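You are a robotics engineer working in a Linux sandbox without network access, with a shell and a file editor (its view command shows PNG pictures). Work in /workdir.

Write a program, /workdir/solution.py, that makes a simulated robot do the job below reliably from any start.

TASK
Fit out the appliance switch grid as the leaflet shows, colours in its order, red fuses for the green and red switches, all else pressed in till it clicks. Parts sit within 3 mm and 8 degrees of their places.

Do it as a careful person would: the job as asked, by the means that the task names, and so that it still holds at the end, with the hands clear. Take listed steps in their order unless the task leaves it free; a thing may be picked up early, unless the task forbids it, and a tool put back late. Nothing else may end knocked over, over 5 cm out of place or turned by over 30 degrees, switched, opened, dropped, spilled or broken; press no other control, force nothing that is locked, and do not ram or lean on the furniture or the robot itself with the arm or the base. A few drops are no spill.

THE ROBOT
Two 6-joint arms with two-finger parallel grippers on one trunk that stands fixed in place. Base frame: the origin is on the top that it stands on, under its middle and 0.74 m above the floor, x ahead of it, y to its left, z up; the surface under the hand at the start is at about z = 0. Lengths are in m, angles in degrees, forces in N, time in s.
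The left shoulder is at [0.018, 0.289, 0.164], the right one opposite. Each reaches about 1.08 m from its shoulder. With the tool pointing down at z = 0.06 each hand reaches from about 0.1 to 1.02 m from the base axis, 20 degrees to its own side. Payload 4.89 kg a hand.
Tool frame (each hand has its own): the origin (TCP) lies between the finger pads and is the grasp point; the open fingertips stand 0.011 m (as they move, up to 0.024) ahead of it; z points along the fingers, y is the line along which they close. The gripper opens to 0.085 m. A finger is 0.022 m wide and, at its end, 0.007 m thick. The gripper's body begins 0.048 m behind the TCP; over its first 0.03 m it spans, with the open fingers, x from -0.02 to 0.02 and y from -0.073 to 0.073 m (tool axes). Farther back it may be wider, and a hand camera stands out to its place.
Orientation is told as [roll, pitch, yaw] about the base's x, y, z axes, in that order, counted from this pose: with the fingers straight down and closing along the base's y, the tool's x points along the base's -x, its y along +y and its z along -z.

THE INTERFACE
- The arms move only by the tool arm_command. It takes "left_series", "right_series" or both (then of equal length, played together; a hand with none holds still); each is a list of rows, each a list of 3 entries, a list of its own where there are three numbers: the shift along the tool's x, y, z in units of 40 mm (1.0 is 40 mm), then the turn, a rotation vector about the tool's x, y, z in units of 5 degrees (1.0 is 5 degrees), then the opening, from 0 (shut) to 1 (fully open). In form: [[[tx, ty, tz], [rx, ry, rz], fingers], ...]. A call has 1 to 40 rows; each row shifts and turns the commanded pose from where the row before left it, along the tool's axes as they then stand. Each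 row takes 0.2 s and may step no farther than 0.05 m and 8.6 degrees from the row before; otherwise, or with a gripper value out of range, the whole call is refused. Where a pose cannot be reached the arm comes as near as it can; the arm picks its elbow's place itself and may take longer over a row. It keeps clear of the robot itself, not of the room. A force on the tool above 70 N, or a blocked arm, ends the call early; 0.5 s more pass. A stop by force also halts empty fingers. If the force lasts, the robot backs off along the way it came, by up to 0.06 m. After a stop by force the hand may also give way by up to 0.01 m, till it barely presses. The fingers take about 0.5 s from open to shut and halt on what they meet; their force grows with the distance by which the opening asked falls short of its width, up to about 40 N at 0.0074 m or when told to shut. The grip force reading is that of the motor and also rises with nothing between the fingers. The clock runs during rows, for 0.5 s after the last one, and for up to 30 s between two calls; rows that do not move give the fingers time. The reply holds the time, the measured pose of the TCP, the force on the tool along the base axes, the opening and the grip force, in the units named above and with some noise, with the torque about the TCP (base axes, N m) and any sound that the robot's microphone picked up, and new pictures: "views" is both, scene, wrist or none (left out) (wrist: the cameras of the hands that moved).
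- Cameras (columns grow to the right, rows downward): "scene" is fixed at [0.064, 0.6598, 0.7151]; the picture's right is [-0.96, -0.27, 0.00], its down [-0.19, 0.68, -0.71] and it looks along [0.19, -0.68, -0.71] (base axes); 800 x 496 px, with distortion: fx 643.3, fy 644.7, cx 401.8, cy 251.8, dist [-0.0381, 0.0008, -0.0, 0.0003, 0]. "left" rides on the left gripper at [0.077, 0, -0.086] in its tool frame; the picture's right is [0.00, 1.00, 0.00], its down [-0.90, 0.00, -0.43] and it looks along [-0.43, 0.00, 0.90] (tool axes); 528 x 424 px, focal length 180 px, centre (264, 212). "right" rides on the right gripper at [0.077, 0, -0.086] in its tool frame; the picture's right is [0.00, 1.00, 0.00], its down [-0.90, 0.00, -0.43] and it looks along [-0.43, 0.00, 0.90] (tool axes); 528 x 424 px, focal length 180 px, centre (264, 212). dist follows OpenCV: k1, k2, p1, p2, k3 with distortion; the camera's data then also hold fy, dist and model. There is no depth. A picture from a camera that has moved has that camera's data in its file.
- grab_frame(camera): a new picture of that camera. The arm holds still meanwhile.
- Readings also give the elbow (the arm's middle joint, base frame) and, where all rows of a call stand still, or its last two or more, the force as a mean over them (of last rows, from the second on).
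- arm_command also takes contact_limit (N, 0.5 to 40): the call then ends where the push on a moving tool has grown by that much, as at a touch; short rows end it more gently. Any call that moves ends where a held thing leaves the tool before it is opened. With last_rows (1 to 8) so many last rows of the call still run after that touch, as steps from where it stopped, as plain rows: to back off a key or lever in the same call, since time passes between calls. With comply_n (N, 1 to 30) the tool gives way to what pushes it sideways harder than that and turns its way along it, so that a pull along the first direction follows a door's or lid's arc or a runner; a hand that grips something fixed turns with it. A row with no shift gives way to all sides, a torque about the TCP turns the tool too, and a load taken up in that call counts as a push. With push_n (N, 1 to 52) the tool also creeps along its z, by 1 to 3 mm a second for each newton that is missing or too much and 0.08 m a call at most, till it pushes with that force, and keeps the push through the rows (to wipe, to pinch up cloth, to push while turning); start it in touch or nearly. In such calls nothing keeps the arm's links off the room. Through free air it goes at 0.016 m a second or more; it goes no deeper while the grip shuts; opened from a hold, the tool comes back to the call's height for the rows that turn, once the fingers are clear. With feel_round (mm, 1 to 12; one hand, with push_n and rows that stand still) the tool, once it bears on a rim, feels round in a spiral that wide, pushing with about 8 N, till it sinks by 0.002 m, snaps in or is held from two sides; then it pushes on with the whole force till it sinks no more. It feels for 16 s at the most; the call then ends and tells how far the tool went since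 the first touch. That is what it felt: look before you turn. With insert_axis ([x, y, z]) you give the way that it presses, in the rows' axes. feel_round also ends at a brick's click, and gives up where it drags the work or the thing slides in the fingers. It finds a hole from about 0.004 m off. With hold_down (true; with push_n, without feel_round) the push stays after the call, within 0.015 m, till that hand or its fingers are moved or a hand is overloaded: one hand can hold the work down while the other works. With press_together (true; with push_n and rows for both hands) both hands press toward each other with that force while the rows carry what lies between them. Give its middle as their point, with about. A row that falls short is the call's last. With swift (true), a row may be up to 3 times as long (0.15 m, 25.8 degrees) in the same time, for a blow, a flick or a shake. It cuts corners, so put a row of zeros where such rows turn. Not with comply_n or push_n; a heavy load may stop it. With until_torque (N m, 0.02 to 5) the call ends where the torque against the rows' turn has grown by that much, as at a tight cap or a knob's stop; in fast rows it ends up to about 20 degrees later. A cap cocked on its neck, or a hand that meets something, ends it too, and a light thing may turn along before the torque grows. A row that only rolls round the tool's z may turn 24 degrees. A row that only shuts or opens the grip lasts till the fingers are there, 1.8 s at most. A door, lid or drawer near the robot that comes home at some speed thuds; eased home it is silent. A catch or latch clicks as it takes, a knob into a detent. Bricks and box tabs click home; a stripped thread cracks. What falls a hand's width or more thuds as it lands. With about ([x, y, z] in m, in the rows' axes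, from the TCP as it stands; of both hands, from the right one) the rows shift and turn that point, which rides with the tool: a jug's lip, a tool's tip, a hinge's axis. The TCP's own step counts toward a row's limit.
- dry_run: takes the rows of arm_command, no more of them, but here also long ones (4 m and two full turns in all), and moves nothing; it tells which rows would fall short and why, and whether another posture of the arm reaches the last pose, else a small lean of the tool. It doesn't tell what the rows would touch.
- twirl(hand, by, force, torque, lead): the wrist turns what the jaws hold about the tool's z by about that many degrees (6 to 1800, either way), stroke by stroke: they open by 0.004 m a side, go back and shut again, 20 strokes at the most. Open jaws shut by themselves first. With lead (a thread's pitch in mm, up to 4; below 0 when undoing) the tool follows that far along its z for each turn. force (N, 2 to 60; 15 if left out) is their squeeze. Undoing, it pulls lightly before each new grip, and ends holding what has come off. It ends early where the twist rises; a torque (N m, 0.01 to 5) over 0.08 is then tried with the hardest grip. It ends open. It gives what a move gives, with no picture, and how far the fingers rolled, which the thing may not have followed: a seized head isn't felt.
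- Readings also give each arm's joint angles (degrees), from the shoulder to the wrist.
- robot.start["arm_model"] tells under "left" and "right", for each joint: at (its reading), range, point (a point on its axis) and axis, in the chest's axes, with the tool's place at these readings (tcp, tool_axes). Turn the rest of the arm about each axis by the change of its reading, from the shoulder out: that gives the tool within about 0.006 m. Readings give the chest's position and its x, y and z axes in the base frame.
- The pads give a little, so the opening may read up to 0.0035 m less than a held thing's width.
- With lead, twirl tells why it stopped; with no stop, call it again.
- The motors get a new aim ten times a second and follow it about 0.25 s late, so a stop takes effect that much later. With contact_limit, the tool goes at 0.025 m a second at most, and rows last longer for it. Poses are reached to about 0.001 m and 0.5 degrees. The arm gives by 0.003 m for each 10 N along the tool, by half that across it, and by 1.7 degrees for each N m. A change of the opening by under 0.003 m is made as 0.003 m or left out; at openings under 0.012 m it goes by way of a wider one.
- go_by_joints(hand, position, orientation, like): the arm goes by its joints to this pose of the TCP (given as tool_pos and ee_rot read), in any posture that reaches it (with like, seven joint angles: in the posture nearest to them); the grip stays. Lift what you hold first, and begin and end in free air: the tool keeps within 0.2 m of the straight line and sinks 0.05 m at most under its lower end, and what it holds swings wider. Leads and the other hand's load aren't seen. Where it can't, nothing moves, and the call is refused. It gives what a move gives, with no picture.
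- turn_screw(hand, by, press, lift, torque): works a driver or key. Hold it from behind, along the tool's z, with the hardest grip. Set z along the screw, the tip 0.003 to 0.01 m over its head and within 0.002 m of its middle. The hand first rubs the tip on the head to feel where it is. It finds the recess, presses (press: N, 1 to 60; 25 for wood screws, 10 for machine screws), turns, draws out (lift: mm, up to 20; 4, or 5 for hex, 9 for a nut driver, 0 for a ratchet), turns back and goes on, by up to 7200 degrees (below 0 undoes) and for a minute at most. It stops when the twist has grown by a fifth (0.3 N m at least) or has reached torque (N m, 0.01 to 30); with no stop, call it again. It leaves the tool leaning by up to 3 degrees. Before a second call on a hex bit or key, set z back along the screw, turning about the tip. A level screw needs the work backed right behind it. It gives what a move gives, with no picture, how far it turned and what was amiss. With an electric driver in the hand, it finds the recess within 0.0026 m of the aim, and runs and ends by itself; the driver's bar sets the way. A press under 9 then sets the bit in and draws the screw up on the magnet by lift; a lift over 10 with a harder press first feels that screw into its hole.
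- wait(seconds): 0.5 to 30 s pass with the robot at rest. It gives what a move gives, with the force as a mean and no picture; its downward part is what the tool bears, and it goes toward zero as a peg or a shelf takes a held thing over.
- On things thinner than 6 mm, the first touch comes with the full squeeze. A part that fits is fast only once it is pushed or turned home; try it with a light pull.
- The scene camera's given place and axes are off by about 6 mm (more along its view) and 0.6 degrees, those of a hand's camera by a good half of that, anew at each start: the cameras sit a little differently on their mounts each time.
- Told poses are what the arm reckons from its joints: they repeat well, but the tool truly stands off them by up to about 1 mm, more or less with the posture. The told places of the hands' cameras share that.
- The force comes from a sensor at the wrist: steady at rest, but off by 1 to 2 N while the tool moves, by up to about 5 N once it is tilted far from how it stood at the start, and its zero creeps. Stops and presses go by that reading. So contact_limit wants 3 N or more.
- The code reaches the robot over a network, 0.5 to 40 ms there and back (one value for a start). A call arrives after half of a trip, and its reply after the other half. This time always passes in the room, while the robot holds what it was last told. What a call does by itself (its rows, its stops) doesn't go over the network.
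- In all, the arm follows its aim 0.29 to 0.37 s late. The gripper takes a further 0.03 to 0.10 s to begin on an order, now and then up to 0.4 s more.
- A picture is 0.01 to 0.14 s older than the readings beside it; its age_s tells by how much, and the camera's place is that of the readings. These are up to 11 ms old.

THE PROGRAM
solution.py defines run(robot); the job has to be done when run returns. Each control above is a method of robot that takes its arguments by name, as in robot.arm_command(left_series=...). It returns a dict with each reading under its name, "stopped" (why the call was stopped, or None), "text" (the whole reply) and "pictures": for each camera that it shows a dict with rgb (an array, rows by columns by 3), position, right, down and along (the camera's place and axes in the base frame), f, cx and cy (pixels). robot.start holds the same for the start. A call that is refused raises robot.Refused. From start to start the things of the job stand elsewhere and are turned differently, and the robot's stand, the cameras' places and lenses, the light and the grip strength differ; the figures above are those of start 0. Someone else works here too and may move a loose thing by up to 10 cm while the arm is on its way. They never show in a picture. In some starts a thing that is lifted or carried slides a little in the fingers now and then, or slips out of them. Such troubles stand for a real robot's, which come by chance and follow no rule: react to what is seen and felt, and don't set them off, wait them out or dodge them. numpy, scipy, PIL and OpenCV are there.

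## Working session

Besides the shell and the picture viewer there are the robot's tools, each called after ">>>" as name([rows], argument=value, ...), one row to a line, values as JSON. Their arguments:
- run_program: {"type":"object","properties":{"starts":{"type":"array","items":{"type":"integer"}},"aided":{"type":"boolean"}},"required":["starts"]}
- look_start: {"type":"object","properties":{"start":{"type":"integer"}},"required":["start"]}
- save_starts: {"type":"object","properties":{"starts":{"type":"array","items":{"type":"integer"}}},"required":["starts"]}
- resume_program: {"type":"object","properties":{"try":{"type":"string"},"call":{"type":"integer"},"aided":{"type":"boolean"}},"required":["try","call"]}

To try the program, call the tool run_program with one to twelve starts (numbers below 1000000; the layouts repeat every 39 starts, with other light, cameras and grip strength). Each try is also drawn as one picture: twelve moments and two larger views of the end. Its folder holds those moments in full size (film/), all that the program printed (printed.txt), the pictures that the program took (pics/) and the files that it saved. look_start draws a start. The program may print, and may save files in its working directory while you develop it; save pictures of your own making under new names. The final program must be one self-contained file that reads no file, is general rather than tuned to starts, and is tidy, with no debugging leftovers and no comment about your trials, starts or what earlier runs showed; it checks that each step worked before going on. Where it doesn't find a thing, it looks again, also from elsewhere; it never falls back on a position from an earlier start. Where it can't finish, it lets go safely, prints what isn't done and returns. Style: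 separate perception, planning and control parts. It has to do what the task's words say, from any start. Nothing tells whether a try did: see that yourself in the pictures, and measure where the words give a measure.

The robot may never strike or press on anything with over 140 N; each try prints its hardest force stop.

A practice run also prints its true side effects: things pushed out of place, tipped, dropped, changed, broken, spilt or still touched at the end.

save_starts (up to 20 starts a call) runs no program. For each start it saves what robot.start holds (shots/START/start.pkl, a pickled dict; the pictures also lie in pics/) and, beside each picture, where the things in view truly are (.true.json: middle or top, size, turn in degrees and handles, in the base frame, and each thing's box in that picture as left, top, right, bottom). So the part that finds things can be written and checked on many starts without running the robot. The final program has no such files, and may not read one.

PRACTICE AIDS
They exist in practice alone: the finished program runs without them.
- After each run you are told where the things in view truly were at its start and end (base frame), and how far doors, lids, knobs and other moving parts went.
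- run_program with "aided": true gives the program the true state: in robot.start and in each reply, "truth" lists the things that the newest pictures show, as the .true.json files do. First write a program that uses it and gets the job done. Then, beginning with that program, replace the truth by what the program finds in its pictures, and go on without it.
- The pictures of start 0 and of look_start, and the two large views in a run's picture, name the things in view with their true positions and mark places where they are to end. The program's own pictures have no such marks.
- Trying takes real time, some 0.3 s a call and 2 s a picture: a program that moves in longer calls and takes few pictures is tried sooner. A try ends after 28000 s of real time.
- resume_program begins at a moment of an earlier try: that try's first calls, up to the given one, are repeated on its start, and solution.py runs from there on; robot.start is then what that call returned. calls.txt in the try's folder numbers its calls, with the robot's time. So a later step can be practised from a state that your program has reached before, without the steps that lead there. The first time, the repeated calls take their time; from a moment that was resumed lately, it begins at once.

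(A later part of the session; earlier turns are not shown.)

```bash
cd /workdir; cat src/d_view.py src/e_fit.py src/e_g_scene.py
```

```text
# ----------------------------------------------------------------------------
# Perception: pictures
# ----------------------------------------------------------------------------

# Per material, the usual range of: log of the grey level, log of red over green, log of blue over green.
TONES = np.array([ranges for _, ranges in sorted({
    GROUND: ((0, 6), (-9, 9), (-9, 9)),
    DARK: ((0, 4.3), (-0.07, 0.1), (-0.1, 0.1)),
    HOLE: ((0, 4.0), (-0.15, 0.15), (-0.15, 0.15)),
    WHITE: ((4.95, 6), (-0.04, 0.04), (-0.06, 0.04)),
    METAL: ((4.4, 6), (-0.06, 0.2), (-0.3, 0.08)),
    WOOD: ((0, 6), (0.03, 0.25), (-0.45, -0.08)),
    BRASS: ((0, 6), (0, 0.4), (-1.5, 0)),
    SLEEVE: ((0, 5), (0.25, 2), (-0.9, 0)),
    BROWN: ((0, 4.6), (0.3, 0.72), (-0.9, -0.35)),
    BLUE: ((0, 6), (-1.4, -0.25), (0.2, 0.7)),
    GREEN: ((0, 6), (-0.9, -0.2), (-0.7, -0.12)),
    YELLOW: ((4.2, 6), (0.1, 0.3), (-3, -0.6)),
    RED: ((0, 6), (0.85, 2), (-0.85, 0))}.items())], np.float32)
TONE_SLACK = np.float32([0.45, 0.1, 0.12])


@dataclass
class Lens:
    """What has been learnt about one hand camera."""
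    mount: np.ndarray = field(default_factory=lambda: np.eye(4))
    gains: np.ndarray = field(default_factory=lambda: np.ones(3))


def sample(image, pixels):
    """Bilinear values of an image at pixel positions of any shape; zero outside."""
    flat = np.float32(pixels.reshape(-1, 2))
    padded = np.concatenate([flat, np.zeros((1024 - len(flat) % 1024, 2), np.float32)]).reshape(-1, 1024, 2)
    values = cv2.remap(image, padded, None, cv2.INTER_LINEAR, borderMode=cv2.BORDER_CONSTANT)
    return values.reshape(-1, *image.shape[2:])[:len(flat)].reshape(pixels.shape[:-1] + image.shape[2:])


def blurred(image, sigma):
    return cv2.GaussianBlur(image, (0, 0), sigma)


def likeness(colours, materials):
    """From 0 to 1, how well white-balanced colours go with these materials."""
    red, green, blue = np.moveaxis(np.log(colours + 8), -1, 0)
    tones = np.stack([(red + green + blue) / 3, red - green, blue - green], axis=-1)
    excess = (tones - np.clip(tones, TONES[materials, :, 0], TONES[materials, :, 1])) / TONE_SLACK
    return 1 / (1 + dot(excess, excess))


class View:
    def __init__(self, picture, side, lens, hand, robot):
        """hand: balls of the camera's own hand, in the tool's frame; robot: all other balls."""
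        axes = np.column_stack([picture[key] for key in ("right", "down", "along")])
        self.told = pose(picture["position"], Rotation.from_matrix(axes).as_matrix())
        self.tool = self.told @ inverse(CAMERA_MOUNT)
        self.rgb, self.side, self.lens = picture["rgb"], side, lens
        self.focal, self.centre = picture["f"], np.float32([picture["cx"], picture["cy"]]) - 0.5
        self.clear = self._unhidden(np.vstack([placed(self.tool, hand), robot]))

    def _unhidden(self, balls):
        """1 where these balls do not hide the scene."""
        height, width = self.rgb.shape[:2]
        flat = (np.mgrid[0.5:width:2, 0.5:height:2].T - self.centre) / self.focal
        rays = np.float32(unit(np.dstack([flat, np.ones(flat.shape[:2])])))
        centres, radii = self.local(balls[:, :3]), balls[:, 3]
        ahead = (centres[:, 2] > -radii / 2) & (np.linalg.norm(centres, axis=1) > radii)
        cones = centres[ahead] / np.sqrt(dot(centres, centres)[ahead] - radii[ahead] ** 2)[:, None]
        shown = np.uint8([(row @ np.float32(cones.T)).max(axis=-1, initial=0) < 1 for row in rays])
        mask = cv2.resize(shown, (width, height), interpolation=cv2.INTER_NEAREST)
        return cv2.erode(mask, np.ones((7, 7)), borderType=cv2.BORDER_CONSTANT, borderValue=0)

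    @property
    def pose(self):
        return self.told @ self.lens.mount

    @property
    def eye(self):
        return self.pose[:3, 3]

    def local(self, points):
        camera = self.pose
        return (points - camera[:3, 3]) @ camera[:3, :3]

    def pixels(self, local):
        return local[..., :2] / np.maximum(local[..., 2:], 1e-4) * self.focal + self.centre

    def project(self, points):
        return self.pixels(self.local(points))

    def sees(self, points):
        return sample(self.clear, self.project(points)) > 0

    def colours(self, points):
        return sample(colour_layer(self), self.project(points))

    def bared(self):
        """The same view with nothing masked, for looking at what fingers hold."""
        twin = copy.copy(self)
        twin.clear = self._unhidden(np.zeros((0, 4)))
        return twin


@functools.lru_cache(maxsize=20)
def colour_layer(view):
    return blurred(np.float32(view.rgb * view.lens.gains), 0.6)


@functools.lru_cache(maxsize=30)
def edge_layer(view, blur):
    """Edges of any contrast at about unit strength, as the cosine and sine of twice their direction."""
    if blur:
        return blurred(edge_layer(view, 0), blur) * math.hypot(1, 1.3 * blur)
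    colour = colour_layer(view)
    level = blurred(colour.mean(axis=2), 1.5)[..., None] + 25
    across, down = (cv2.Scharr(colour, -1, *order, scale=1 / 32) / level for order in ((1, 0), (0, 1)))
    energy = (across ** 2 + down ** 2).mean(axis=2)
    floor = 0.012 ** 2 + 4 * np.median(energy)
    directions = np.dstack([(down ** 2 - across ** 2).mean(axis=2), -2 * (across * down).mean(axis=2)])
    return np.float32(directions * (view.clear / (cv2.dilate(energy, np.ones((3, 3))) + floor))[..., None])
# ----------------------------------------------------------------------------
# Perception: fitting shapes to the edges in several views
# ----------------------------------------------------------------------------

CHANCE = 0.2
PROFILE = np.arange(-7.0, 8.0)
LEVEL = np.array([10 * MM, 10 * MM, 0.3 * MM, 0.2, 0.2, 20.0])


class Outline:
    """The edge points of a shape that one view would show, for each of a stack of poses."""

    def __init__(self, shape, view, poses, cover=None):
        """cover: a shape, in the base frame, that may stand in the way."""
        self.view = view
        eyes = apply(inverse(poses), view.eye[None])[:, 0]
        facing = (eyes @ shape.planes[:, :3].T + shape.planes[:, 3] > 0)[:, shape.faces]
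        which, index = np.nonzero(np.where(shape.smooth, facing[..., 0] != facing[..., 1], facing.any(axis=-1)))
        points, steps, origins = shape.points[index], shape.steps[index], eyes[which]
        rays = points - origins
        ranges = np.linalg.norm(rays, axis=1)
        aside = np.cross(rays, steps)
        lengths = np.linalg.norm(aside, axis=1) / ranges ** 2 * view.focal
        aside = unit(aside) * (0.6 * ranges / view.focal)[:, None]
        sides = np.column_stack([shape.cast(origins, rays + sign * aside)[1] for sign in (-1, 1)])
        keep = shape.surfaces[sides[:, 0]] != shape.surfaces[sides[:, 1]]
        keep[keep] = (1 - shape.cast(origins[keep], rays[keep])[0]) * ranges[keep] < 0.4 * MM
        self.which, self.points, self.steps, self.aside = which[keep], points[keep], steps[keep], aside[keep]
        self.materials = shape.materials[sides[keep]]
        self.weights = lengths[keep] * np.where(self.materials[:, 0] == self.materials[:, 1], 0.5, 1.0)
        self.sums = csr_matrix((np.ones(keep.sum(), np.float32), (self.which, np.arange(keep.sum()))),
                               shape=(len(poses), keep.sum()))
        if cover is not None:
            rays = self.placed(poses)[0] - view.eye
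            self.weights *= (1 - cover.cast(view.eye[None], rays)[0]) * ranges[keep] < 1.5 * MM

    def placed(self, poses):
        """Points, steps along the edges and steps across them, in the base frame."""
        own = poses[self.which]
        turned = np.stack([self.points, self.steps, self.aside], axis=1) @ own[:, :3, :3].transpose(0, 2, 1)
        return turned[:, 0] + own[:, :3, 3], turned[:, 1], turned[:, 2]

    def totals(self, values):
        """Sums of per-point values for each pose."""
        return (self.sums @ values.reshape(len(values), math.prod(values.shape[1:]))).reshape(-1, *values.shape[1:])


def edge_response(view, points, steps, blur):
    """How strongly the view shows edges at these points, running along these steps (camera's frame)."""
    pixels = view.pixels(points)
    dx, dy = (steps[..., axis] * points[..., 2] - steps[..., 2] * points[..., axis] for axis in (0, 1))
    edges = sample(edge_layer(view, blur), pixels)
    return (edges[..., 0] * (dx * dx - dy * dy) + edges[..., 1] * 2 * dx * dy) / (dx * dx + dy * dy + 1e-20)


def sweep(shape, views, rotations, places, blur):
    """The length of edge, in pixels and beyond chance, that is found for each rotation at each of its places."""
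    places = np.broadcast_to(places, (len(rotations), *places.shape[-2:]))
    poses, scores = pose(places.mean(axis=1), rotations), np.zeros(places.shape[:2])
    for view in views:
        outline = Outline(shape, view, poses)
        points, steps, _ = outline.placed(poses)
        points, steps = np.float32(view.local(points)), np.float32(steps @ view.pose[:3, :3])
        offsets = np.float32((places - poses[:, None, :3, 3]) @ view.pose[:3, :3])
        batch = 1 + 60000 // (len(points) + 1)
        for some in (slice(first, first + batch) for first in range(0, places.shape[1], batch)):
            response = edge_response(view, points[:, None] + offsets[outline.which, some], steps[:, None], blur)
            scores[:, some] += outline.totals((np.clip(response, 0, 1) - CHANCE) * outline.weights[:, None])
    return scores


def edge_offsets(outline, poses, reach):
    """How each edge point would have to move to lie on the picture's nearest good edge.

    Returns the points, the way across the edge in pixels per metre, the offsets in pixels and their weights."""
    view = outline.view
    points, _, aside = outline.placed(poses)
    pixels = view.project(points)
    way = view.project(points + aside) - pixels
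    spots = pixels[:, None] + PROFILE[:, None] * unit(way)[:, None]
    colours = sample(colour_layer(view), spots)
    slopes = np.linalg.norm(colours[:, 2:] - colours[:, :-2], axis=-1)
    before, here, after = slopes[:, :-2], slopes[:, 1:-1], slopes[:, 2:]
    contrast = (here / (colours[:, 2:-2].sum(axis=-1) + 75)) ** 2
    offsets = PROFILE[2:-2] + 0.5 * (before - after) / np.minimum(before - 2 * here + after, -1e-6)
    clear = sample(view.clear, spots[:, 2:-2])
    merit = (here >= before) * (here > after) * clear * contrast / (contrast + 0.04 ** 2)
    merit = merit * np.exp(-0.5 * (offsets / reach) ** 2)
    rows, best = np.arange(len(points)), merit.argmax(axis=1)
    scale = np.linalg.norm(way, axis=1) / dot(aside, aside)
    return points, aside * scale[:, None], offsets[rows, best].clip(-6, 6), merit[rows, best] * outline.weights


def nudged(poses, steps):
    """Poses shifted and turned about their origins by rows of six numbers (metres and radians)."""
    result = shifted(poses, steps[..., :3])
    result[..., :3, :3] = Rotation.from_rotvec(steps[..., 3:]).as_matrix() @ poses[..., :3, :3]
    return result


def pose_errors(poses, expected):
    spins = Rotation.from_matrix(poses[..., :3, :3] @ np.swapaxes(expected[..., :3, :3], -1, -2)).as_rotvec()
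    return np.concatenate([poses[..., :3, 3] - expected[..., :3, 3], spins], axis=-1)


def firmness(freedom, axes=np.eye(3)):
    """Turns how far a pose may be off, along and about these axes, into weights that hold it."""
    frame = np.kron(np.eye(2), axes)
    return frame @ np.diag(np.append(freedom[:3], np.radians(freedom[3:])) ** -2.0) @ frame.T


def refine(shape, views, poses, hold, reaches=(3, 2, 1.4, 1, 0.8), cover=None, expected=None):
    """Draws a stack of poses onto the edges in the views, against weights that hold them where expected."""
    expected = poses if expected is None else expected
    for stage, reach in enumerate(reaches):
        if stage % 2 == 0:
            outlines = [Outline(shape, view, poses, cover) for view in views]
        for _ in range(2):
            normal, right = hold + np.zeros((len(poses), 6, 6)), -pose_errors(poses, expected) @ hold
            for outline in outlines:
                points, way, offsets, weights = edge_offsets(outline, poses, reach)
                rows = np.hstack([way, np.cross(points - poses[outline.which, :3, 3], way)])
                weighted = rows * (weights / 10)[:, None]
                normal += outline.totals(weighted[:, :, None] * rows[:, None])
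                right += outline.totals(weighted * offsets[:, None])
            poses = nudged(poses, np.linalg.solve(normal, right[..., None])[..., 0])
    return poses


def support(shape, views, poses, cover=None, blur=0, toned=True):
    """For each pose: the length of edge that the views bear out, and the length that they should."""
    found, due = np.zeros((2, len(poses)))
    for view in views:
        outline = Outline(shape, view, poses, cover)
        points, steps, aside = outline.placed(poses)
        weights = outline.weights * view.sees(points)
        response = edge_response(view, view.local(points), steps @ view.pose[:3, :3], blur)
        beside = points[:, None] + np.array([[-2.2], [2.2]]) * aside[:, None]
        colours = view.colours(beside)
        contrast = np.linalg.norm(colours[:, 0] - colours[:, 1], axis=1) / (colours.mean(axis=(1, 2)) + 20)
        needed = np.where(outline.materials[:, 0] == outline.materials[:, 1], 0.04, 0.2)
        tone = np.sqrt(likeness(colours, outline.materials).prod(axis=1)) * np.minimum(contrast / needed, 1)
        if cover is not None:
            behind = cover.surfaces[cover.cast(view.eye[None], beside.reshape(-1, 3) - view.eye)[1]]
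            weights *= np.where(behind[::2] == behind[1::2], 1, 0.2)
        found += outline.totals(weights * tone ** toned * np.clip(1.4 * response, 0, 1))
        due += outline.totals(weights)
    return found, due


def calibrate(shape, views, start):
    """Fits a level shape together with how the cameras truly sit on the hands. Returns its pose."""
    lenses = {view.side: view.lens for view in views}
    slots = {side: 6 + 6 * index + np.arange(6) for index, side in enumerate(lenses)}
    holds = [firmness(LEVEL)] + [firmness(np.array([3 * MM, 3 * MM, 7 * MM, 0.5, 0.5, 0.5]))] * len(lenses)
    wobble = firmness(np.array([0.4 * MM] * 3 + [0.1] * 3))
    T = start
    outlines = [Outline(shape, view, T[None]) for view in views]
    shifts = grid(*[np.arange(-15, 16, 1.5)] * 2, np.arange(-9, 10, 3)).reshape(-1, 3) * MM
    for reach in [None] * 3 + list(np.geomspace(2.5, 0.8, 20)):
        errors = [pose_errors(T, start)] + [pose_errors(lens.mount, np.eye(4)) for lens in lenses.values()]
        normal = block_diag(*holds)
        right = -normal @ np.concatenate(errors)
        for view, outline in zip(views, outlines):
            points, way, offsets, weights = edge_offsets(outline, T[None], reach or 5)
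            if reach is None:
                offsets = way @ shifts[sweep(shape, [view], [T[:3, :3]], T[:3, 3] + shifts, 1.0).argmax()]
            rows = np.zeros((len(points), len(right)))
            rows[:, :6] = np.hstack([way, np.cross(points - T[:3, 3], way)])
            own = -np.hstack([way @ view.told[:3, :3], np.cross(points - view.eye, way) @ view.told[:3, :3]])
            rows[:, slots[view.side]] = own
            # Each picture's own small error of place limits how much it can tell.
            weighted = rows * (weights / 10)[:, None]
            shared = np.linalg.solve(wobble + own.T @ weighted[:, slots[view.side]], own.T @ weighted)
            weighted -= weighted[:, slots[view.side]] @ shared
            normal += weighted.T @ rows
            right += weighted.T @ offsets
        step = np.linalg.solve(normal, right)
        T = nudged(T, step[:6])
        for side, lens in lenses.items():
            lens.mount = nudged(lens.mount, step[slots[side]])
    return T
# ----------------------------------------------------------------------------
# Perception: the board, the leaflet and whatever else lies on the table
# ----------------------------------------------------------------------------

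VOXEL = 0.01
VOLUME = ((0.0, 0.8), (-0.9, 0.9), (0.0, 0.28))
HIGHEST_HEAP = 0.175
DRAWN_SWITCHES = (-116, -129, -141, -154)


def find_level(solids, views, xs, ys, yaws, spacing):
    """The best pose for a large thing that stands on the table, and the share of its edges that was found."""
    shape = Shape(solids, spacing)
    rotations, places = np.array([turn(Z, yaw) for yaw in yaws]), grid(xs, ys, [0.0]).reshape(-1, 3)
    scores = sweep(shape, views, rotations, places, 2.0).reshape(len(yaws), len(xs), len(ys))
    peaks = np.flatnonzero(scores == ndimage.maximum_filter(scores, 3))
    turns, spots = np.divmod(peaks[np.argsort(-scores.flat[peaks])[:6]], len(places))
    poses = refine(shape, views, pose(places[spots], rotations[turns]), firmness(LEVEL), reaches=(3, 2))
    found, due = support(shape, views, poses, blur=1.0, toned=False)
    return levelled(poses[found.argmax()]), (found / (due + 1))[found.argmax()]


def find_board(views):
    solids = box_solids() + board_solids()[:2]
    return find_level(solids, views, np.arange(0.15, 0.45, 0.006), np.arange(-0.25, 0.25, 0.006),
                      range(-12, 13, 3), 25 * MM)


def find_leaflet(views, board):
    return find_level(leaflet_solids(), views, board[0, 3] + np.arange(0.17, 0.45, 0.006),
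                      np.arange(-0.4, 0.4, 0.008), range(-20, 21, 2), 25 * MM)


def balance_white(views, leaflet):
    """Sets each camera's gains so that the leaflet's paper comes out neutral."""
    paper = apply(leaflet @ CARD, grid(np.arange(20, 280, 8), np.arange(-190, 190, 8), [0]).reshape(-1, 3) * MM)
    for lens in {view.side: view.lens for view in views}.values():
        colours = np.vstack([sample(view.rgb, view.project(paper[view.sees(paper)]))
                             for view in views if view.lens is lens]).astype(float)
        colours = colours[(colours.min(axis=1) > 60) & (colours.max(axis=1) < 250)]
        if len(colours):
            lens.gains = np.median(colours.mean(axis=1, keepdims=True) / colours, axis=0)
    colour_layer.cache_clear()
    edge_layer.cache_clear()


def cloth_layer(view):
    """1 on large patches of a colour that neither the table nor the board has."""
    red, green, blue = np.log(blurred(colour_layer(view), 1.0) + 10).transpose(2, 0, 1)
    strange = np.uint8((blue - red > 0.22) | (green - red > 0.15) | (red - green > 0.5))
    return cv2.morphologyEx(strange, cv2.MORPH_CLOSE, np.ones((9, 9)))


def find_cloth(views):
    """For a grid of voxels, the distance to the garments and the like that lie about."""
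    axes = [np.arange(low, high, VOXEL) for low, high in VOLUME]
    voxels, layers = grid(*axes), [cloth_layer(view) for view in views]

    def votes(points):
        seen = np.array([view.sees(points) for view in views])
        cloth = np.array([sample(layer, view.project(points)) > 0 for view, layer in zip(views, layers)])
        return (seen & cloth).sum(axis=0), (seen & ~cloth).sum(axis=0)

    ayes, noes = votes(voxels[:, :, 2])
    covered = ndimage.binary_opening(ayes > 2 * noes, np.ones((5, 5)))
    covered = ndimage.binary_propagation(covered, mask=ndimage.binary_dilation(covered, iterations=2) & (ayes > noes))
    ayes, noes = votes(voxels[covered])
    filled = np.zeros(voxels.shape[:3], bool)
    filled[covered] = np.logical_and.accumulate((axes[2] < 0.045) | ((ayes > 0) & (noes == 0)), axis=1)
    filled[..., axes[2] > HIGHEST_HEAP] = False
    filled[0, 0, 0] = True
    return (ndimage.distance_transform_edt(~filled) - 0.5) * VOXEL


def read_order(views, leaflet):
    """The switches' colours from left to right in the leaflet's view from above; None if they are not clear."""
    matches = []
    for across in DRAWN_SWITCHES:
        points = apply(leaflet @ CARD, (grid([-2, 0, 2], [-2, 0, 2], [0]).reshape(-1, 3) + (25, across, 0)) * MM)
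        showing = [view for view in views if view.sees(points).all() and view.eye[0] < points[0, 0]]
        if not showing:
            return None
        nearest = sorted(showing, key=lambda view: np.linalg.norm(view.eye - points[0]))[:4]
        matches.append(dict(zip(SWITCH_COLOURS, likeness(fullest_colour(nearest, points), list(SWITCH_COLOURS)))))
    order = [max(match, key=match.get) for match in matches]
    return order if len(set(order)) == len(order) and all(max(match.values()) > 0.25 for match in matches) else None
```

```bash
cd /workdir; cat src/e_h_parts.py src/i_scout.py src/g_a_looks.py
```

```text
# ----------------------------------------------------------------------------
# Perception: the loose parts
# ----------------------------------------------------------------------------

LOOSE = np.array([4 * MM] * 3 + [15.0] * 3)
SNUG = np.array([0.3 * MM] * 3 + [0.7] * 3)
SLIDING = np.array([1.5 * MM, 0, 3 * MM, 0, 6.0, 0])
RANGE_ERROR = 3 * MM
CONVINCING, DOUBTFUL, FAINT = 0.36, 0.26, 0.18


class Surroundings:
    """What is known to be there: it bears the parts, and may hide them."""
    STEP, CORNER = 2 * MM, np.array([-0.2, -1.0])

    def __init__(self, solids):
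        self.solids = solids
        heights = np.zeros((1000, 600), np.float32)
        for solid in sorted(solids, key=lambda solid: solid.rims[..., 2].max()):
            outline = np.int32(16 * (solid.rims.reshape(-1, 3)[:, :2] - self.CORNER) / self.STEP)
            top = BOARD_TOP * MM if solid.material == HOLE else solid.rims[..., 2].max()
            cv2.fillConvexPoly(heights, cv2.convexHull(outline), float(top), shift=4)
        self.heights = cv2.erode(heights, np.ones((3, 3)))

    def floor(self, points):
        return sample(self.heights, (points[..., :2] - self.CORNER) / self.STEP)

    def dropped(self, kind, rotations, places):
        """The heights at which the part comes to rest, for each rotation at each of its places."""
        skins = np.float32(kind.skin @ np.swapaxes(rotations, 1, 2))
        return np.array([(self.floor(own[:, None] + skin) - skin[:, 2]).max(axis=1)
                         for own, skin in zip(np.float32(places), skins)])

    def cover(self, spot):
        near = [solid for solid in self.solids if np.all(solid.rims.min(axis=(0, 1)) < spot + 0.13)
                and np.all(solid.rims.max(axis=(0, 1)) > spot - 0.13)]
        return Shape(near or self.solids[:1], 1.0)


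def best_views(views, spot, size, cover, count):
    """The views that show a spot largest and whole, from unlike directions."""
    around = spot + size * grid([-1, 0, 1], [-1, 0, 1], [0]).reshape(-1, 3)
    rays = np.array([spot - view.eye for view in views])
    shown = [(view.sees(around) & (cover.cast(view.eye[None], around - view.eye)[0] > 0.9)).mean() for view in views]
    merits, chosen = np.square(shown) * np.clip(-unit(rays)[:, 2], 0, 0.7) / dot(rays, rays), []
    while len(chosen) < count and merits.max() > 0.5:
        best = merits.argmax()
        chosen.append(views[best])
        merits = merits * np.clip(np.linalg.norm(unit(rays) - unit(rays[best]), axis=1) / 0.6, 0.4, 1)
        merits[best] = 0
    return chosen


def fullest_colour(views, points):
    """The colour that the views show at these points, with most weight on where it is fullest."""
    logs = np.log(np.vstack([view.colours(points) + 8 for view in views]))
    return np.exp(np.average(logs, axis=0, weights=logs.var(axis=1) + 1e-9)) - 8


def hollowness(kind, views, poses):
    """For each pose: above zero if the part's hole looks darker than its rim, below zero if it does not."""
    evidence, seen = np.zeros((2, len(poses)))
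    for hole in (solid.rims[0] for solid in kind.solids if solid.material == HOLE):
        middle = hole.mean(axis=0)
        rings = [apply(poses, middle + scale * (hole - middle)) for scale in (0.3, 1.45)]
        for view in views:
            facing = dot(unit(view.eye - rings[0][:, 0]), poses[:, :3, 2]) * np.sign(middle[2])
            weights = np.maximum(facing, 0) ** 2 * view.sees(rings[1]).all(axis=1)
            inner, rim = (np.percentile(view.colours(ring).mean(axis=2), 40, axis=1) + 8 for ring in rings)
            evidence += weights * np.clip(np.log(rim / inner) - 0.25, -0.25, 0.5)
            seen += weights
    return evidence / np.maximum(seen, 0.6)


def polish(kind, views, poses, cover, hold=firmness(LOOSE), expected=None, favour=0.0):
    """Fits the part from each of these poses, with some favour for the first.

    Returns the best fit and the share of it that the views bear out."""
    poses = refine(kind.shape, views, poses, hold, cover=cover, expected=expected)
    found, due = support(kind.shape, views, poses, cover)
    shares = found / (0.8 * due + 0.2 * due.max() + 10) / (0.7 if kind.slim else 1)
    best = (shares + 0.3 * hollowness(kind, views, poses) + favour * (np.arange(len(poses)) == 0)).argmax()
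    return poses[best], shares[best]


def colour_match(kind, views, T):
    """From 0 to 1, how far the part at this pose has the colour of its kind."""
    if kind.material == DARK:
        inner = apply(T, 0.55 * kind.half * grid(*[[-1, 0, 1]] * 3).reshape(-1, 3))
        colours = np.vstack([view.colours(inner)[view.sees(inner)] for view in views])
        return min(likeness(colours, DARK).sum() / (0.62 * len(colours) + 1), 1.0)
    if kind.material not in kind.family:
        return 1.0
    colour = fullest_colour(views, apply(T, kind.mark + np.outer([-2.5, 0, 2.5], MM * Z)))
    return float(kind.family[likeness(colour, list(kind.family)).argmax()] == kind.material)


def locate(kind, views, spot, reach, around):
    """The best pose, however the part may lie, with its mark within reach of a spot; and its share."""
    cover = around.cover(spot)
    views = best_views(views, spot, 0.7 * kind.radius, cover, 6)
    if not views:
        return pose(spot), 0.0
    step = np.clip(kind.radius / 8, 2 * MM, 4 * MM)
    offsets = grid(*[np.arange(-round(reach / step), round(reach / step) + 1) * step] * 2, [0.0]).reshape(-1, 3)
    places = spot + offsets[np.linalg.norm(offsets, axis=1) < reach + step / 2] - (kind.rotations @ kind.mark)[:, None]
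    places[..., 2] = around.dropped(kind, kind.rotations, places)
    scores = sweep(kind.rough, views[:3], kind.rotations, places, step / (3 * MM))
    turns = np.argsort(-scores.max(axis=1))[:12]
    starts = pose(places[turns, scores[turns].argmax(axis=1)], kind.rotations[turns])
    T, share = polish(kind, views, polish(kind, views, starts, cover)[0] @ FLIPS, cover)
    return settled(kind, T, around), share * colour_match(kind, views, T)


def confirm(kind, views, poses, around, freedom, by_colour=False):
    """The part's pose near the best of these expected ones, and its share."""
    spot = poses[0, :3, 3]
    cover = around.cover(spot)
    views = best_views(views, spot, 0.7 * kind.radius, cover, 6)
    if not views:
        return poses[0], 0.0
    T, share = polish(kind, views, poses, cover, firmness(freedom))
    return settled(kind, T, around), share * (colour_match(kind, views, T) if by_colour else 1.0)


def settled(kind, T, around):
    """The pose of a round part, whose tilt is hard to see, as it would rest if it is nearly upright or flat."""
    axis = T[:3, 2]
    level = Z * np.sign(axis[2]) if abs(axis[2]) > 0.7 else unit(axis * (1, 1, 0))
    if not kind.solids[0].round or axis @ level < math.cos(math.radians(10)):
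        return T
    T = pose(T[:3, 3], Rotation.from_rotvec(np.cross(axis, level)).as_matrix() @ T[:3, :3])
    rise = around.dropped(kind, T[None, :3, :3], T[None, None, :3, 3])[0, 0] - T[2, 3]
    return shifted(T, rise * Z) if abs(rise) < (6.5 if kind.slim else 3) * MM else T


def fit_held(kind, view, expected, tool, fingers, doubt):
    """The pose of a part between the fingers of this tool, and its share.

    It is taken to be within doubt of the expected pose, unless the view shows clearly that it has slid."""
    views, cover, axes = [view.bared()], Shape(fingers, 1.0), tool[:3, :3]
    blur = np.append(unit(expected[:3, 3] - view.eye), np.zeros(3)) * RANGE_ERROR

    def fitted(starts, freedom):
        """The fit, its share, and the pose that is left once the view's error of range is taken out."""
        spread = np.linalg.inv(firmness(freedom, axes))
        hold = np.linalg.inv(spread + np.outer(blur, blur))
        T, share = polish(kind, views, starts, cover, hold, expected, favour=0.03)
        return T, share, nudged(expected, spread @ hold @ pose_errors(T, expected))

    slides = np.arange(-10, 11, 1.5) * MM
    offsets = grid(slides, [0.0], slides).reshape(-1, 3)
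    rotations = np.array([turn(axes[:, 1], angle) @ expected[:3, :3] for angle in range(-32, 33, 8)])
    places = expected[:3, 3] + offsets @ axes.T
    scores = sweep(kind.shape, views, rotations, places, 1.0)
    scores -= np.abs(scores).max() * 10 * np.linalg.norm(offsets, axis=1)
    turns = np.argsort(-scores.max(axis=1))[:4]
    starts = np.vstack([expected[None], pose(places[scores[turns].argmax(axis=1)], rotations[turns])])
    stayed, slid = fitted(starts[:1], doubt), fitted(starts, doubt + SLIDING)
    T, share, held = slid if slid[1] > (1.2 + 0.02 * difference(slid[0], expected)[1]) * stayed[1] + 0.03 else stayed
    flipped = polish(kind, views, T @ FLIPS, cover, firmness(SNUG), favour=0.07)[0]
    return most_like(most_like(held @ FLIPS, flipped) @ kind.handling.symmetries, expected), share


def corner_layer(view, blur):
    """High where clear edges of unlike directions lie close together."""
    edges = edge_layer(view, 0)
    edges = edges * np.linalg.norm(edges, axis=2, keepdims=True) ** 2
    return blurred(np.linalg.norm(edges, axis=2), blur) - np.linalg.norm(blurred(edges, blur), axis=2)


def promise_map(kind, views, places, around):
    """For a grid of places, how much the views show the kind's telling material there, with corners about it."""
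    core = kind.half.min()
    heights = np.linspace(core, kind.half[2] + kind.mark[2], 3)[:, None, None] + around.floor(places)
    points, sums = places + heights[..., None] * Z, np.zeros((4, *heights.shape))
    for view in views:
        rays = points - view.eye
        shown = view.sees(points) & (unit(rays)[..., 2] < -0.6)
        seen, weights = points[shown], 0.04 / dot(rays, rays)[shown]
        tone = likeness(view.colours(seen), kind.material)
        corners = np.sqrt(np.abs(sample(corner_layer(view, 5 + 4 * (core > 10 * MM)), view.project(seen))))
        sums[:, shown] += [weights * tone, weights, weights ** 2 * corners, weights ** 2]
    tone, corners = (np.array([blurred(level, core / (7 * MM)) for level in mean])
                     for mean in (sums[0] / (sums[1] + 0.1), sums[2] / (sums[3] + 0.02)))
    best = (tone * corners).max(axis=0)
    return best * np.where(best == ndimage.maximum_filter(best, 5), 1, 0.4)


def footprint(skin, T, points, margin):
    """Whether points lie within the outline of a thing with this skin, as seen from above."""
    outline = cv2.convexHull(np.float32(apply(T, skin)[:, :2]))[:, 0]
    outward = unit(np.roll(outline, -1, axis=0) - outline) @ [[0, -1], [1, 0]]
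    return (points[..., :2] @ outward.T - dot(outline, outward)).max(axis=-1) < margin


def search(kind, count, views, places, allowed, around, hints, credit):
    """The poses of up to so many parts of a kind: near the hinted stacks of poses, or at allowed places of a grid.

    credit: gives what a find's share counts for."""
    promise, finds = promise_map(kind, views, places, around) * allowed, {}

    def note(T, share):
        if share > DOUBTFUL and allowed.flat[np.linalg.norm((places - T[:3, 3])[..., :2], axis=-1).argmin()]:
            share = credit(T, share)
            rivals = [key for key, other in finds.items() if footprint(kind.skin, other, T[:3, 3], kind.half.min() / 2)]
            if share > max([DOUBTFUL] + rivals):
                for rival in rivals:
                    del finds[rival]
                finds[share] = T
                promise[footprint(kind.skin, T, places, 2 * MM) & (share > CONVINCING)] = 0

    for poses in hints:
        note(*confirm(kind, views, poses, around, LOOSE, by_colour=True))
        note(*locate(kind, views, apply(poses[0], kind.mark), kind.reach, around))
    for _ in range(14 + 9 * count):
        if promise.max() < 0.006 or sum(share > CONVINCING for share in finds) >= count:
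            break
        spot = places[np.unravel_index(promise.argmax(), promise.shape)]
        promise[np.linalg.norm(places - spot, axis=-1) < 0.9 * kind.reach] = 0
        T, share = locate(kind, views, spot + (around.floor(spot) + kind.half[2]) * Z, kind.reach, around)
        if share > FAINT and np.linalg.norm((apply(T, kind.mark) - spot)[:2]) > 0.7 * kind.reach:
            T, share = max((T, share), locate(kind, views, apply(T, kind.mark), kind.reach, around),
                           key=lambda find: find[1])
        note(T, share)
    return [finds[share] for share in sorted(finds, reverse=True)[:count]]
# ----------------------------------------------------------------------------
# Control: looking about
# ----------------------------------------------------------------------------

SAFE_HEIGHT, NEARBY = 0.38, 0.13
UNSEEN = Obstacles([(pose((0.6, 0, 0.135)), (0.33, 0.9, 0.135))])
BOX_CORNERS = grid([-0.05, 0.05], [-0.05, 0.05], [0.05]).reshape(-1, 3)


def overlook(rig):
    """Finds the board, the leaflet and the clutter from high up. Returns the world and the views."""
    for arm in rig.arms.values():
        arm.move(shifted(arm.aim, (SAFE_HEIGHT - arm.aim[2, 3]) * Z))
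    views = []
    for shift in ((0, 0, 0), (-0.04, -0.04, 0.03), (0.04, 0.04, 0.06)):
        views += rig.tour(overview_stations(np.array(shift)), UNSEEN)
        board, board_share = find_board(views)
        leaflet, leaflet_share = find_leaflet(views, board)
        if min(board_share, leaflet_share) > 0.33:
            balance_white(views, leaflet)
            return World(board, leaflet, find_cloth(views)), views
    raise Trouble("the box or the leaflet is not to be seen")


def looking_spaces(rig, world):
    return {side: free_space(side, world.airspace(), arm.bulk()) for side, arm in rig.arms.items()}


def look_over(rig, world, low, high, count=4):
    """Fresh views of the table between two corners."""
    return rig.tour(survey_stations(looking_spaces(rig, world), low, high, count), world.airspace())


def survey(rig, world, overviews):
    """Looks closely at all the table, and fixes the cameras' mounts, the board and the leaflet. Returns the views."""
    spaces = looking_spaces(rig, world)
    stations = [station for space in spaces.values() for station in calibration_stations(space, world.board)]
    stations += survey_stations(spaces, *world.region(), known=[forward(*station)[0][0] for station in stations])
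    views = rig.tour(stations, world.airspace())
    of_box = [view for view in overviews + views if view.sees(apply(world.board, BOX_CORNERS)).sum() >= 3
              and np.linalg.norm(view.eye - world.board[:3, 3]) < 0.45]
    world.board = levelled(calibrate(Shape(FIRM_SOLIDS, 5 * MM), of_box, world.board))
    card = Shape(leaflet_solids(), 8 * MM)
    world.leaflet = levelled(refine(card, overviews + views, world.leaflet[None], firmness(LEVEL))[0])
    world.cloth = find_cloth(overviews + views)
    return views


def read_leaflet(rig, world, views):
    """The order of the colours, from more views of the drawing if these do not tell."""
    drawing = apply(world.leaflet, np.mean(DRAWN_SWITCHES) * MM * Y)[:2]
    for reach in (0.04, 0.06, 0.09):
        order = read_order(views, world.leaflet)
        if order is not None:
            return order
        views = look_over(rig, world, drawing - reach, drawing + reach / 2, 6)
    raise Trouble("the leaflet's colours cannot be read")


def check_board(rig, world):
    """Looks whether the board is still in its place, and finds it anew if it is not."""
    views = look_over(rig, world, world.board[:2, 3] - 0.04, world.board[:2, 3] + 0.04, 3)
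    if views and world.follow_board(views, []) is not None:
        return
    views += rig.tour(overview_stations(np.zeros(3)), world.airspace())
    board, share = find_board(views)
    if share > DOUBTFUL:
        world.move_board(board)
    if world.follow_board(views, []) is None:
        raise Trouble("the box is not to be seen")


def seek(rig, world, part):
    """Looks for a lost part: where it was last, then all over the table, then beyond."""
    areas = [(*world.region(), True), (*world.region(0.15), False)]
    if part.pose is not None:
        areas.insert(0, (*np.clip([part.pose[:2, 3] - NEARBY, part.pose[:2, 3] + NEARBY], *world.region(0.15)), True))
    part.sought = True
    check_board(rig, world)
    for low, high, wary in areas:
        views = look_over(rig, world, low, high)
        if views:
            world.update(views, low, high, wary)
        if part not in world.lost:
            return
    world.blanks.clear()
# ----------------------------------------------------------------------------
# Planning: where to look from
# ----------------------------------------------------------------------------

LOOK_ROOM = 0.012
OVERVIEWS = (((0.45, 0.52, 0.32), 0), ((0.33, 0.32, 0.32), 0), ((0.5, 0.22, 0.32), 0), ((0.33, 0.08, 0.32), 0),
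             ((0.36, 0.0, 0.32), -22))


def free_space(side, obstacles, hand):
    return Space(side, hand, obstacles, PARKED, hand_balls(85))


def overview_stations(shift):
    """High postures, clear of anything on the table, that show all of it between them."""
    return [(side, joints_for(side, pose((place + shift) * MIRROR[side], tool_axes(0, pitch)))[0])
            for side in SIDES for place, pitch in OVERVIEWS]


def tools_at(eyes, yaws, pitches):
    """All tool poses with these turns that put the camera at one of these places."""
    axes = np.array([tool_axes(yaw, pitch) for yaw in yaws for pitch in pitches])
    tools = np.tile(np.eye(4), (len(eyes), len(axes), 1, 1))
    tools[..., :3, :3], tools[..., :3, 3] = axes, eyes[:, None] - axes @ CAMERA_PLACE
    return tools.reshape(-1, 4, 4)


def sight(tools, targets):
    """How well the camera shows each target from each tool pose, and along which direction."""
    cameras = tools @ CAMERA_MOUNT
    rays = targets - cameras[:, None, :3, 3]
    local = rays @ cameras[:, :3, :3]
    across, down = (local[..., axis] / np.maximum(local[..., 2], 1e-4) for axis in (0, 1))
    framed = (np.abs(across) < 1.2) & (down > -0.95) & (down < 0.03)
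    steep = -unit(rays)[..., 2] > 0.6
    return framed * steep * np.minimum(0.2 / np.linalg.norm(rays, axis=-1), 1.25) ** 2, unit(rays)


def choose_stations(spaces, tools, targets, count, known=(), cover=None):
    """Picks postures till each target is shown about count times, from unlike directions.

    spaces: the free space of each arm that may look; known: tool poses from which it is shown already."""
    options = [(side, joints_for(side, tools)) for side in spaces]
    usable = np.array([comfortable(joints) for _, joints in options])
    quality, directions = sight(tools, targets)
    novelty, wanted = np.ones_like(quality), np.full(len(targets), float(count))

    def note(tool):
        shown, along = (values[0] for values in sight(tool[None], targets))
        wanted[:] -= np.minimum(1.5 * shown, 1)
        np.minimum(novelty, np.where(shown > 0.4, np.linalg.norm(directions - along, axis=-1) / 0.7, 1), out=novelty)

    for tool in known:
        note(tool)
    stations = []
    for _ in range(400):
        gains = (quality * novelty) @ np.clip(wanted, 0, 2) * usable.any(axis=0)
        best = gains.argmax()
        if gains[best] < 0.2 + 0.02 * len(targets):
            break
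        if cover is not None:
            eye = apply(tools[best], CAMERA_PLACE)
            hidden = (cover.cast(eye[None], targets - eye)[0] < 1) & (quality[best] > 0)
            if hidden.any():
                quality[best, hidden] = 0
                continue
        able = [(side, joints[best]) for (side, joints), reaches in zip(options, usable[:, best])
                if reaches and spaces[side].room(joints[best])[0] > LOOK_ROOM]
        usable[:, best] = False
        if able:
            stations.append(min(able, key=lambda station: np.abs(station[1] - PARKED) @ JOINT_WEIGHTS))
            note(tools[best])
    return stations


def survey_stations(spaces, low, high, count=4, known=()):
    """Low postures that show the table between two corners from several sides."""
    targets = grid(*(np.arange(a, b, 0.035) for a, b in zip(low, high)), [0.02]).reshape(-1, 3)
    eyes = grid(*(np.arange(a - 0.04, b + 0.05, 0.045) for a, b in zip(low, high)), [0.205]).reshape(-1, 3)
    return choose_stations(spaces, tools_at(eyes, range(0, 360, 45), [0]), targets, count, known)


def calibration_stations(space, board):
    """Postures that show the box with the hand turned all ways."""
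    stations = []
    for yaw in range(0, 360, 72):
        tools = [pose(board[:3, 3] + (0, 0, height) + ahead * turn(Z, yaw + more) @ X, tool_axes(yaw + more))
                 for height in (0.16, 0.2) for more in (0, 18, -18, 36) for ahead in (0.04, 0.07)]
        joints = joints_for(space.side, tools)
        stations += [(space.side, posture) for posture in joints[space.room(joints) > LOOK_ROOM][:1]]
    return stations
```

```bash
cd /workdir; grep -n '#' solution.py | grep -v -- '-----' | cut -c1-140; grep -n 'open(\|pickle\|truth\|import os\|np.load\|imread\|imwrite' solution.py; python -m pyflakes solution.py 2>/dev/null | head; rm -rf src_bak_037; cp -r src src_bak_037; md5sum solution.py
```

```text
27:# Geometry: poses are 4 x 4 matrices, lengths are metres, angles are degrees
112:# The robot's build: kinematics, and balls that fill out its links and hands
125:# Per link: its radius and the number of balls along it.
131:# The mast between the arms: its foot, the bar on that, and the pole.
222:# Shapes: things are put together from convex solids, measured in millimetres
322:# The kit. Each part is modelled about its middle, turned as it sits in the box
414:# The kit: how each kind of part is found, held and fitted
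600:# Perception: pictures
603:# Per material, the usual range of: log of the grey level, log of red over green, log of blue over green.
721:# Perception: fitting shapes to the edges in several views
891:            # Each picture's own small error of place limits how much it can tell.
905:# Perception: the board, the leaflet and whatever else lies on the table
993:# Perception: the loose parts
1221:# Perception: all that is known of the table
1450:# Planning: free space and routes through it
1591:# Planning: where to look from
1684:# Planning: grips, handovers and the way into the box
1938:# Control: turning poses into rows, and keeping track of what the arms tell
2136:# Control: looking about
2224:# Control: taking, handing over and fitting a part
2440:# The job
c33d3681b816525e305649eeb7bad017  solution.py
```

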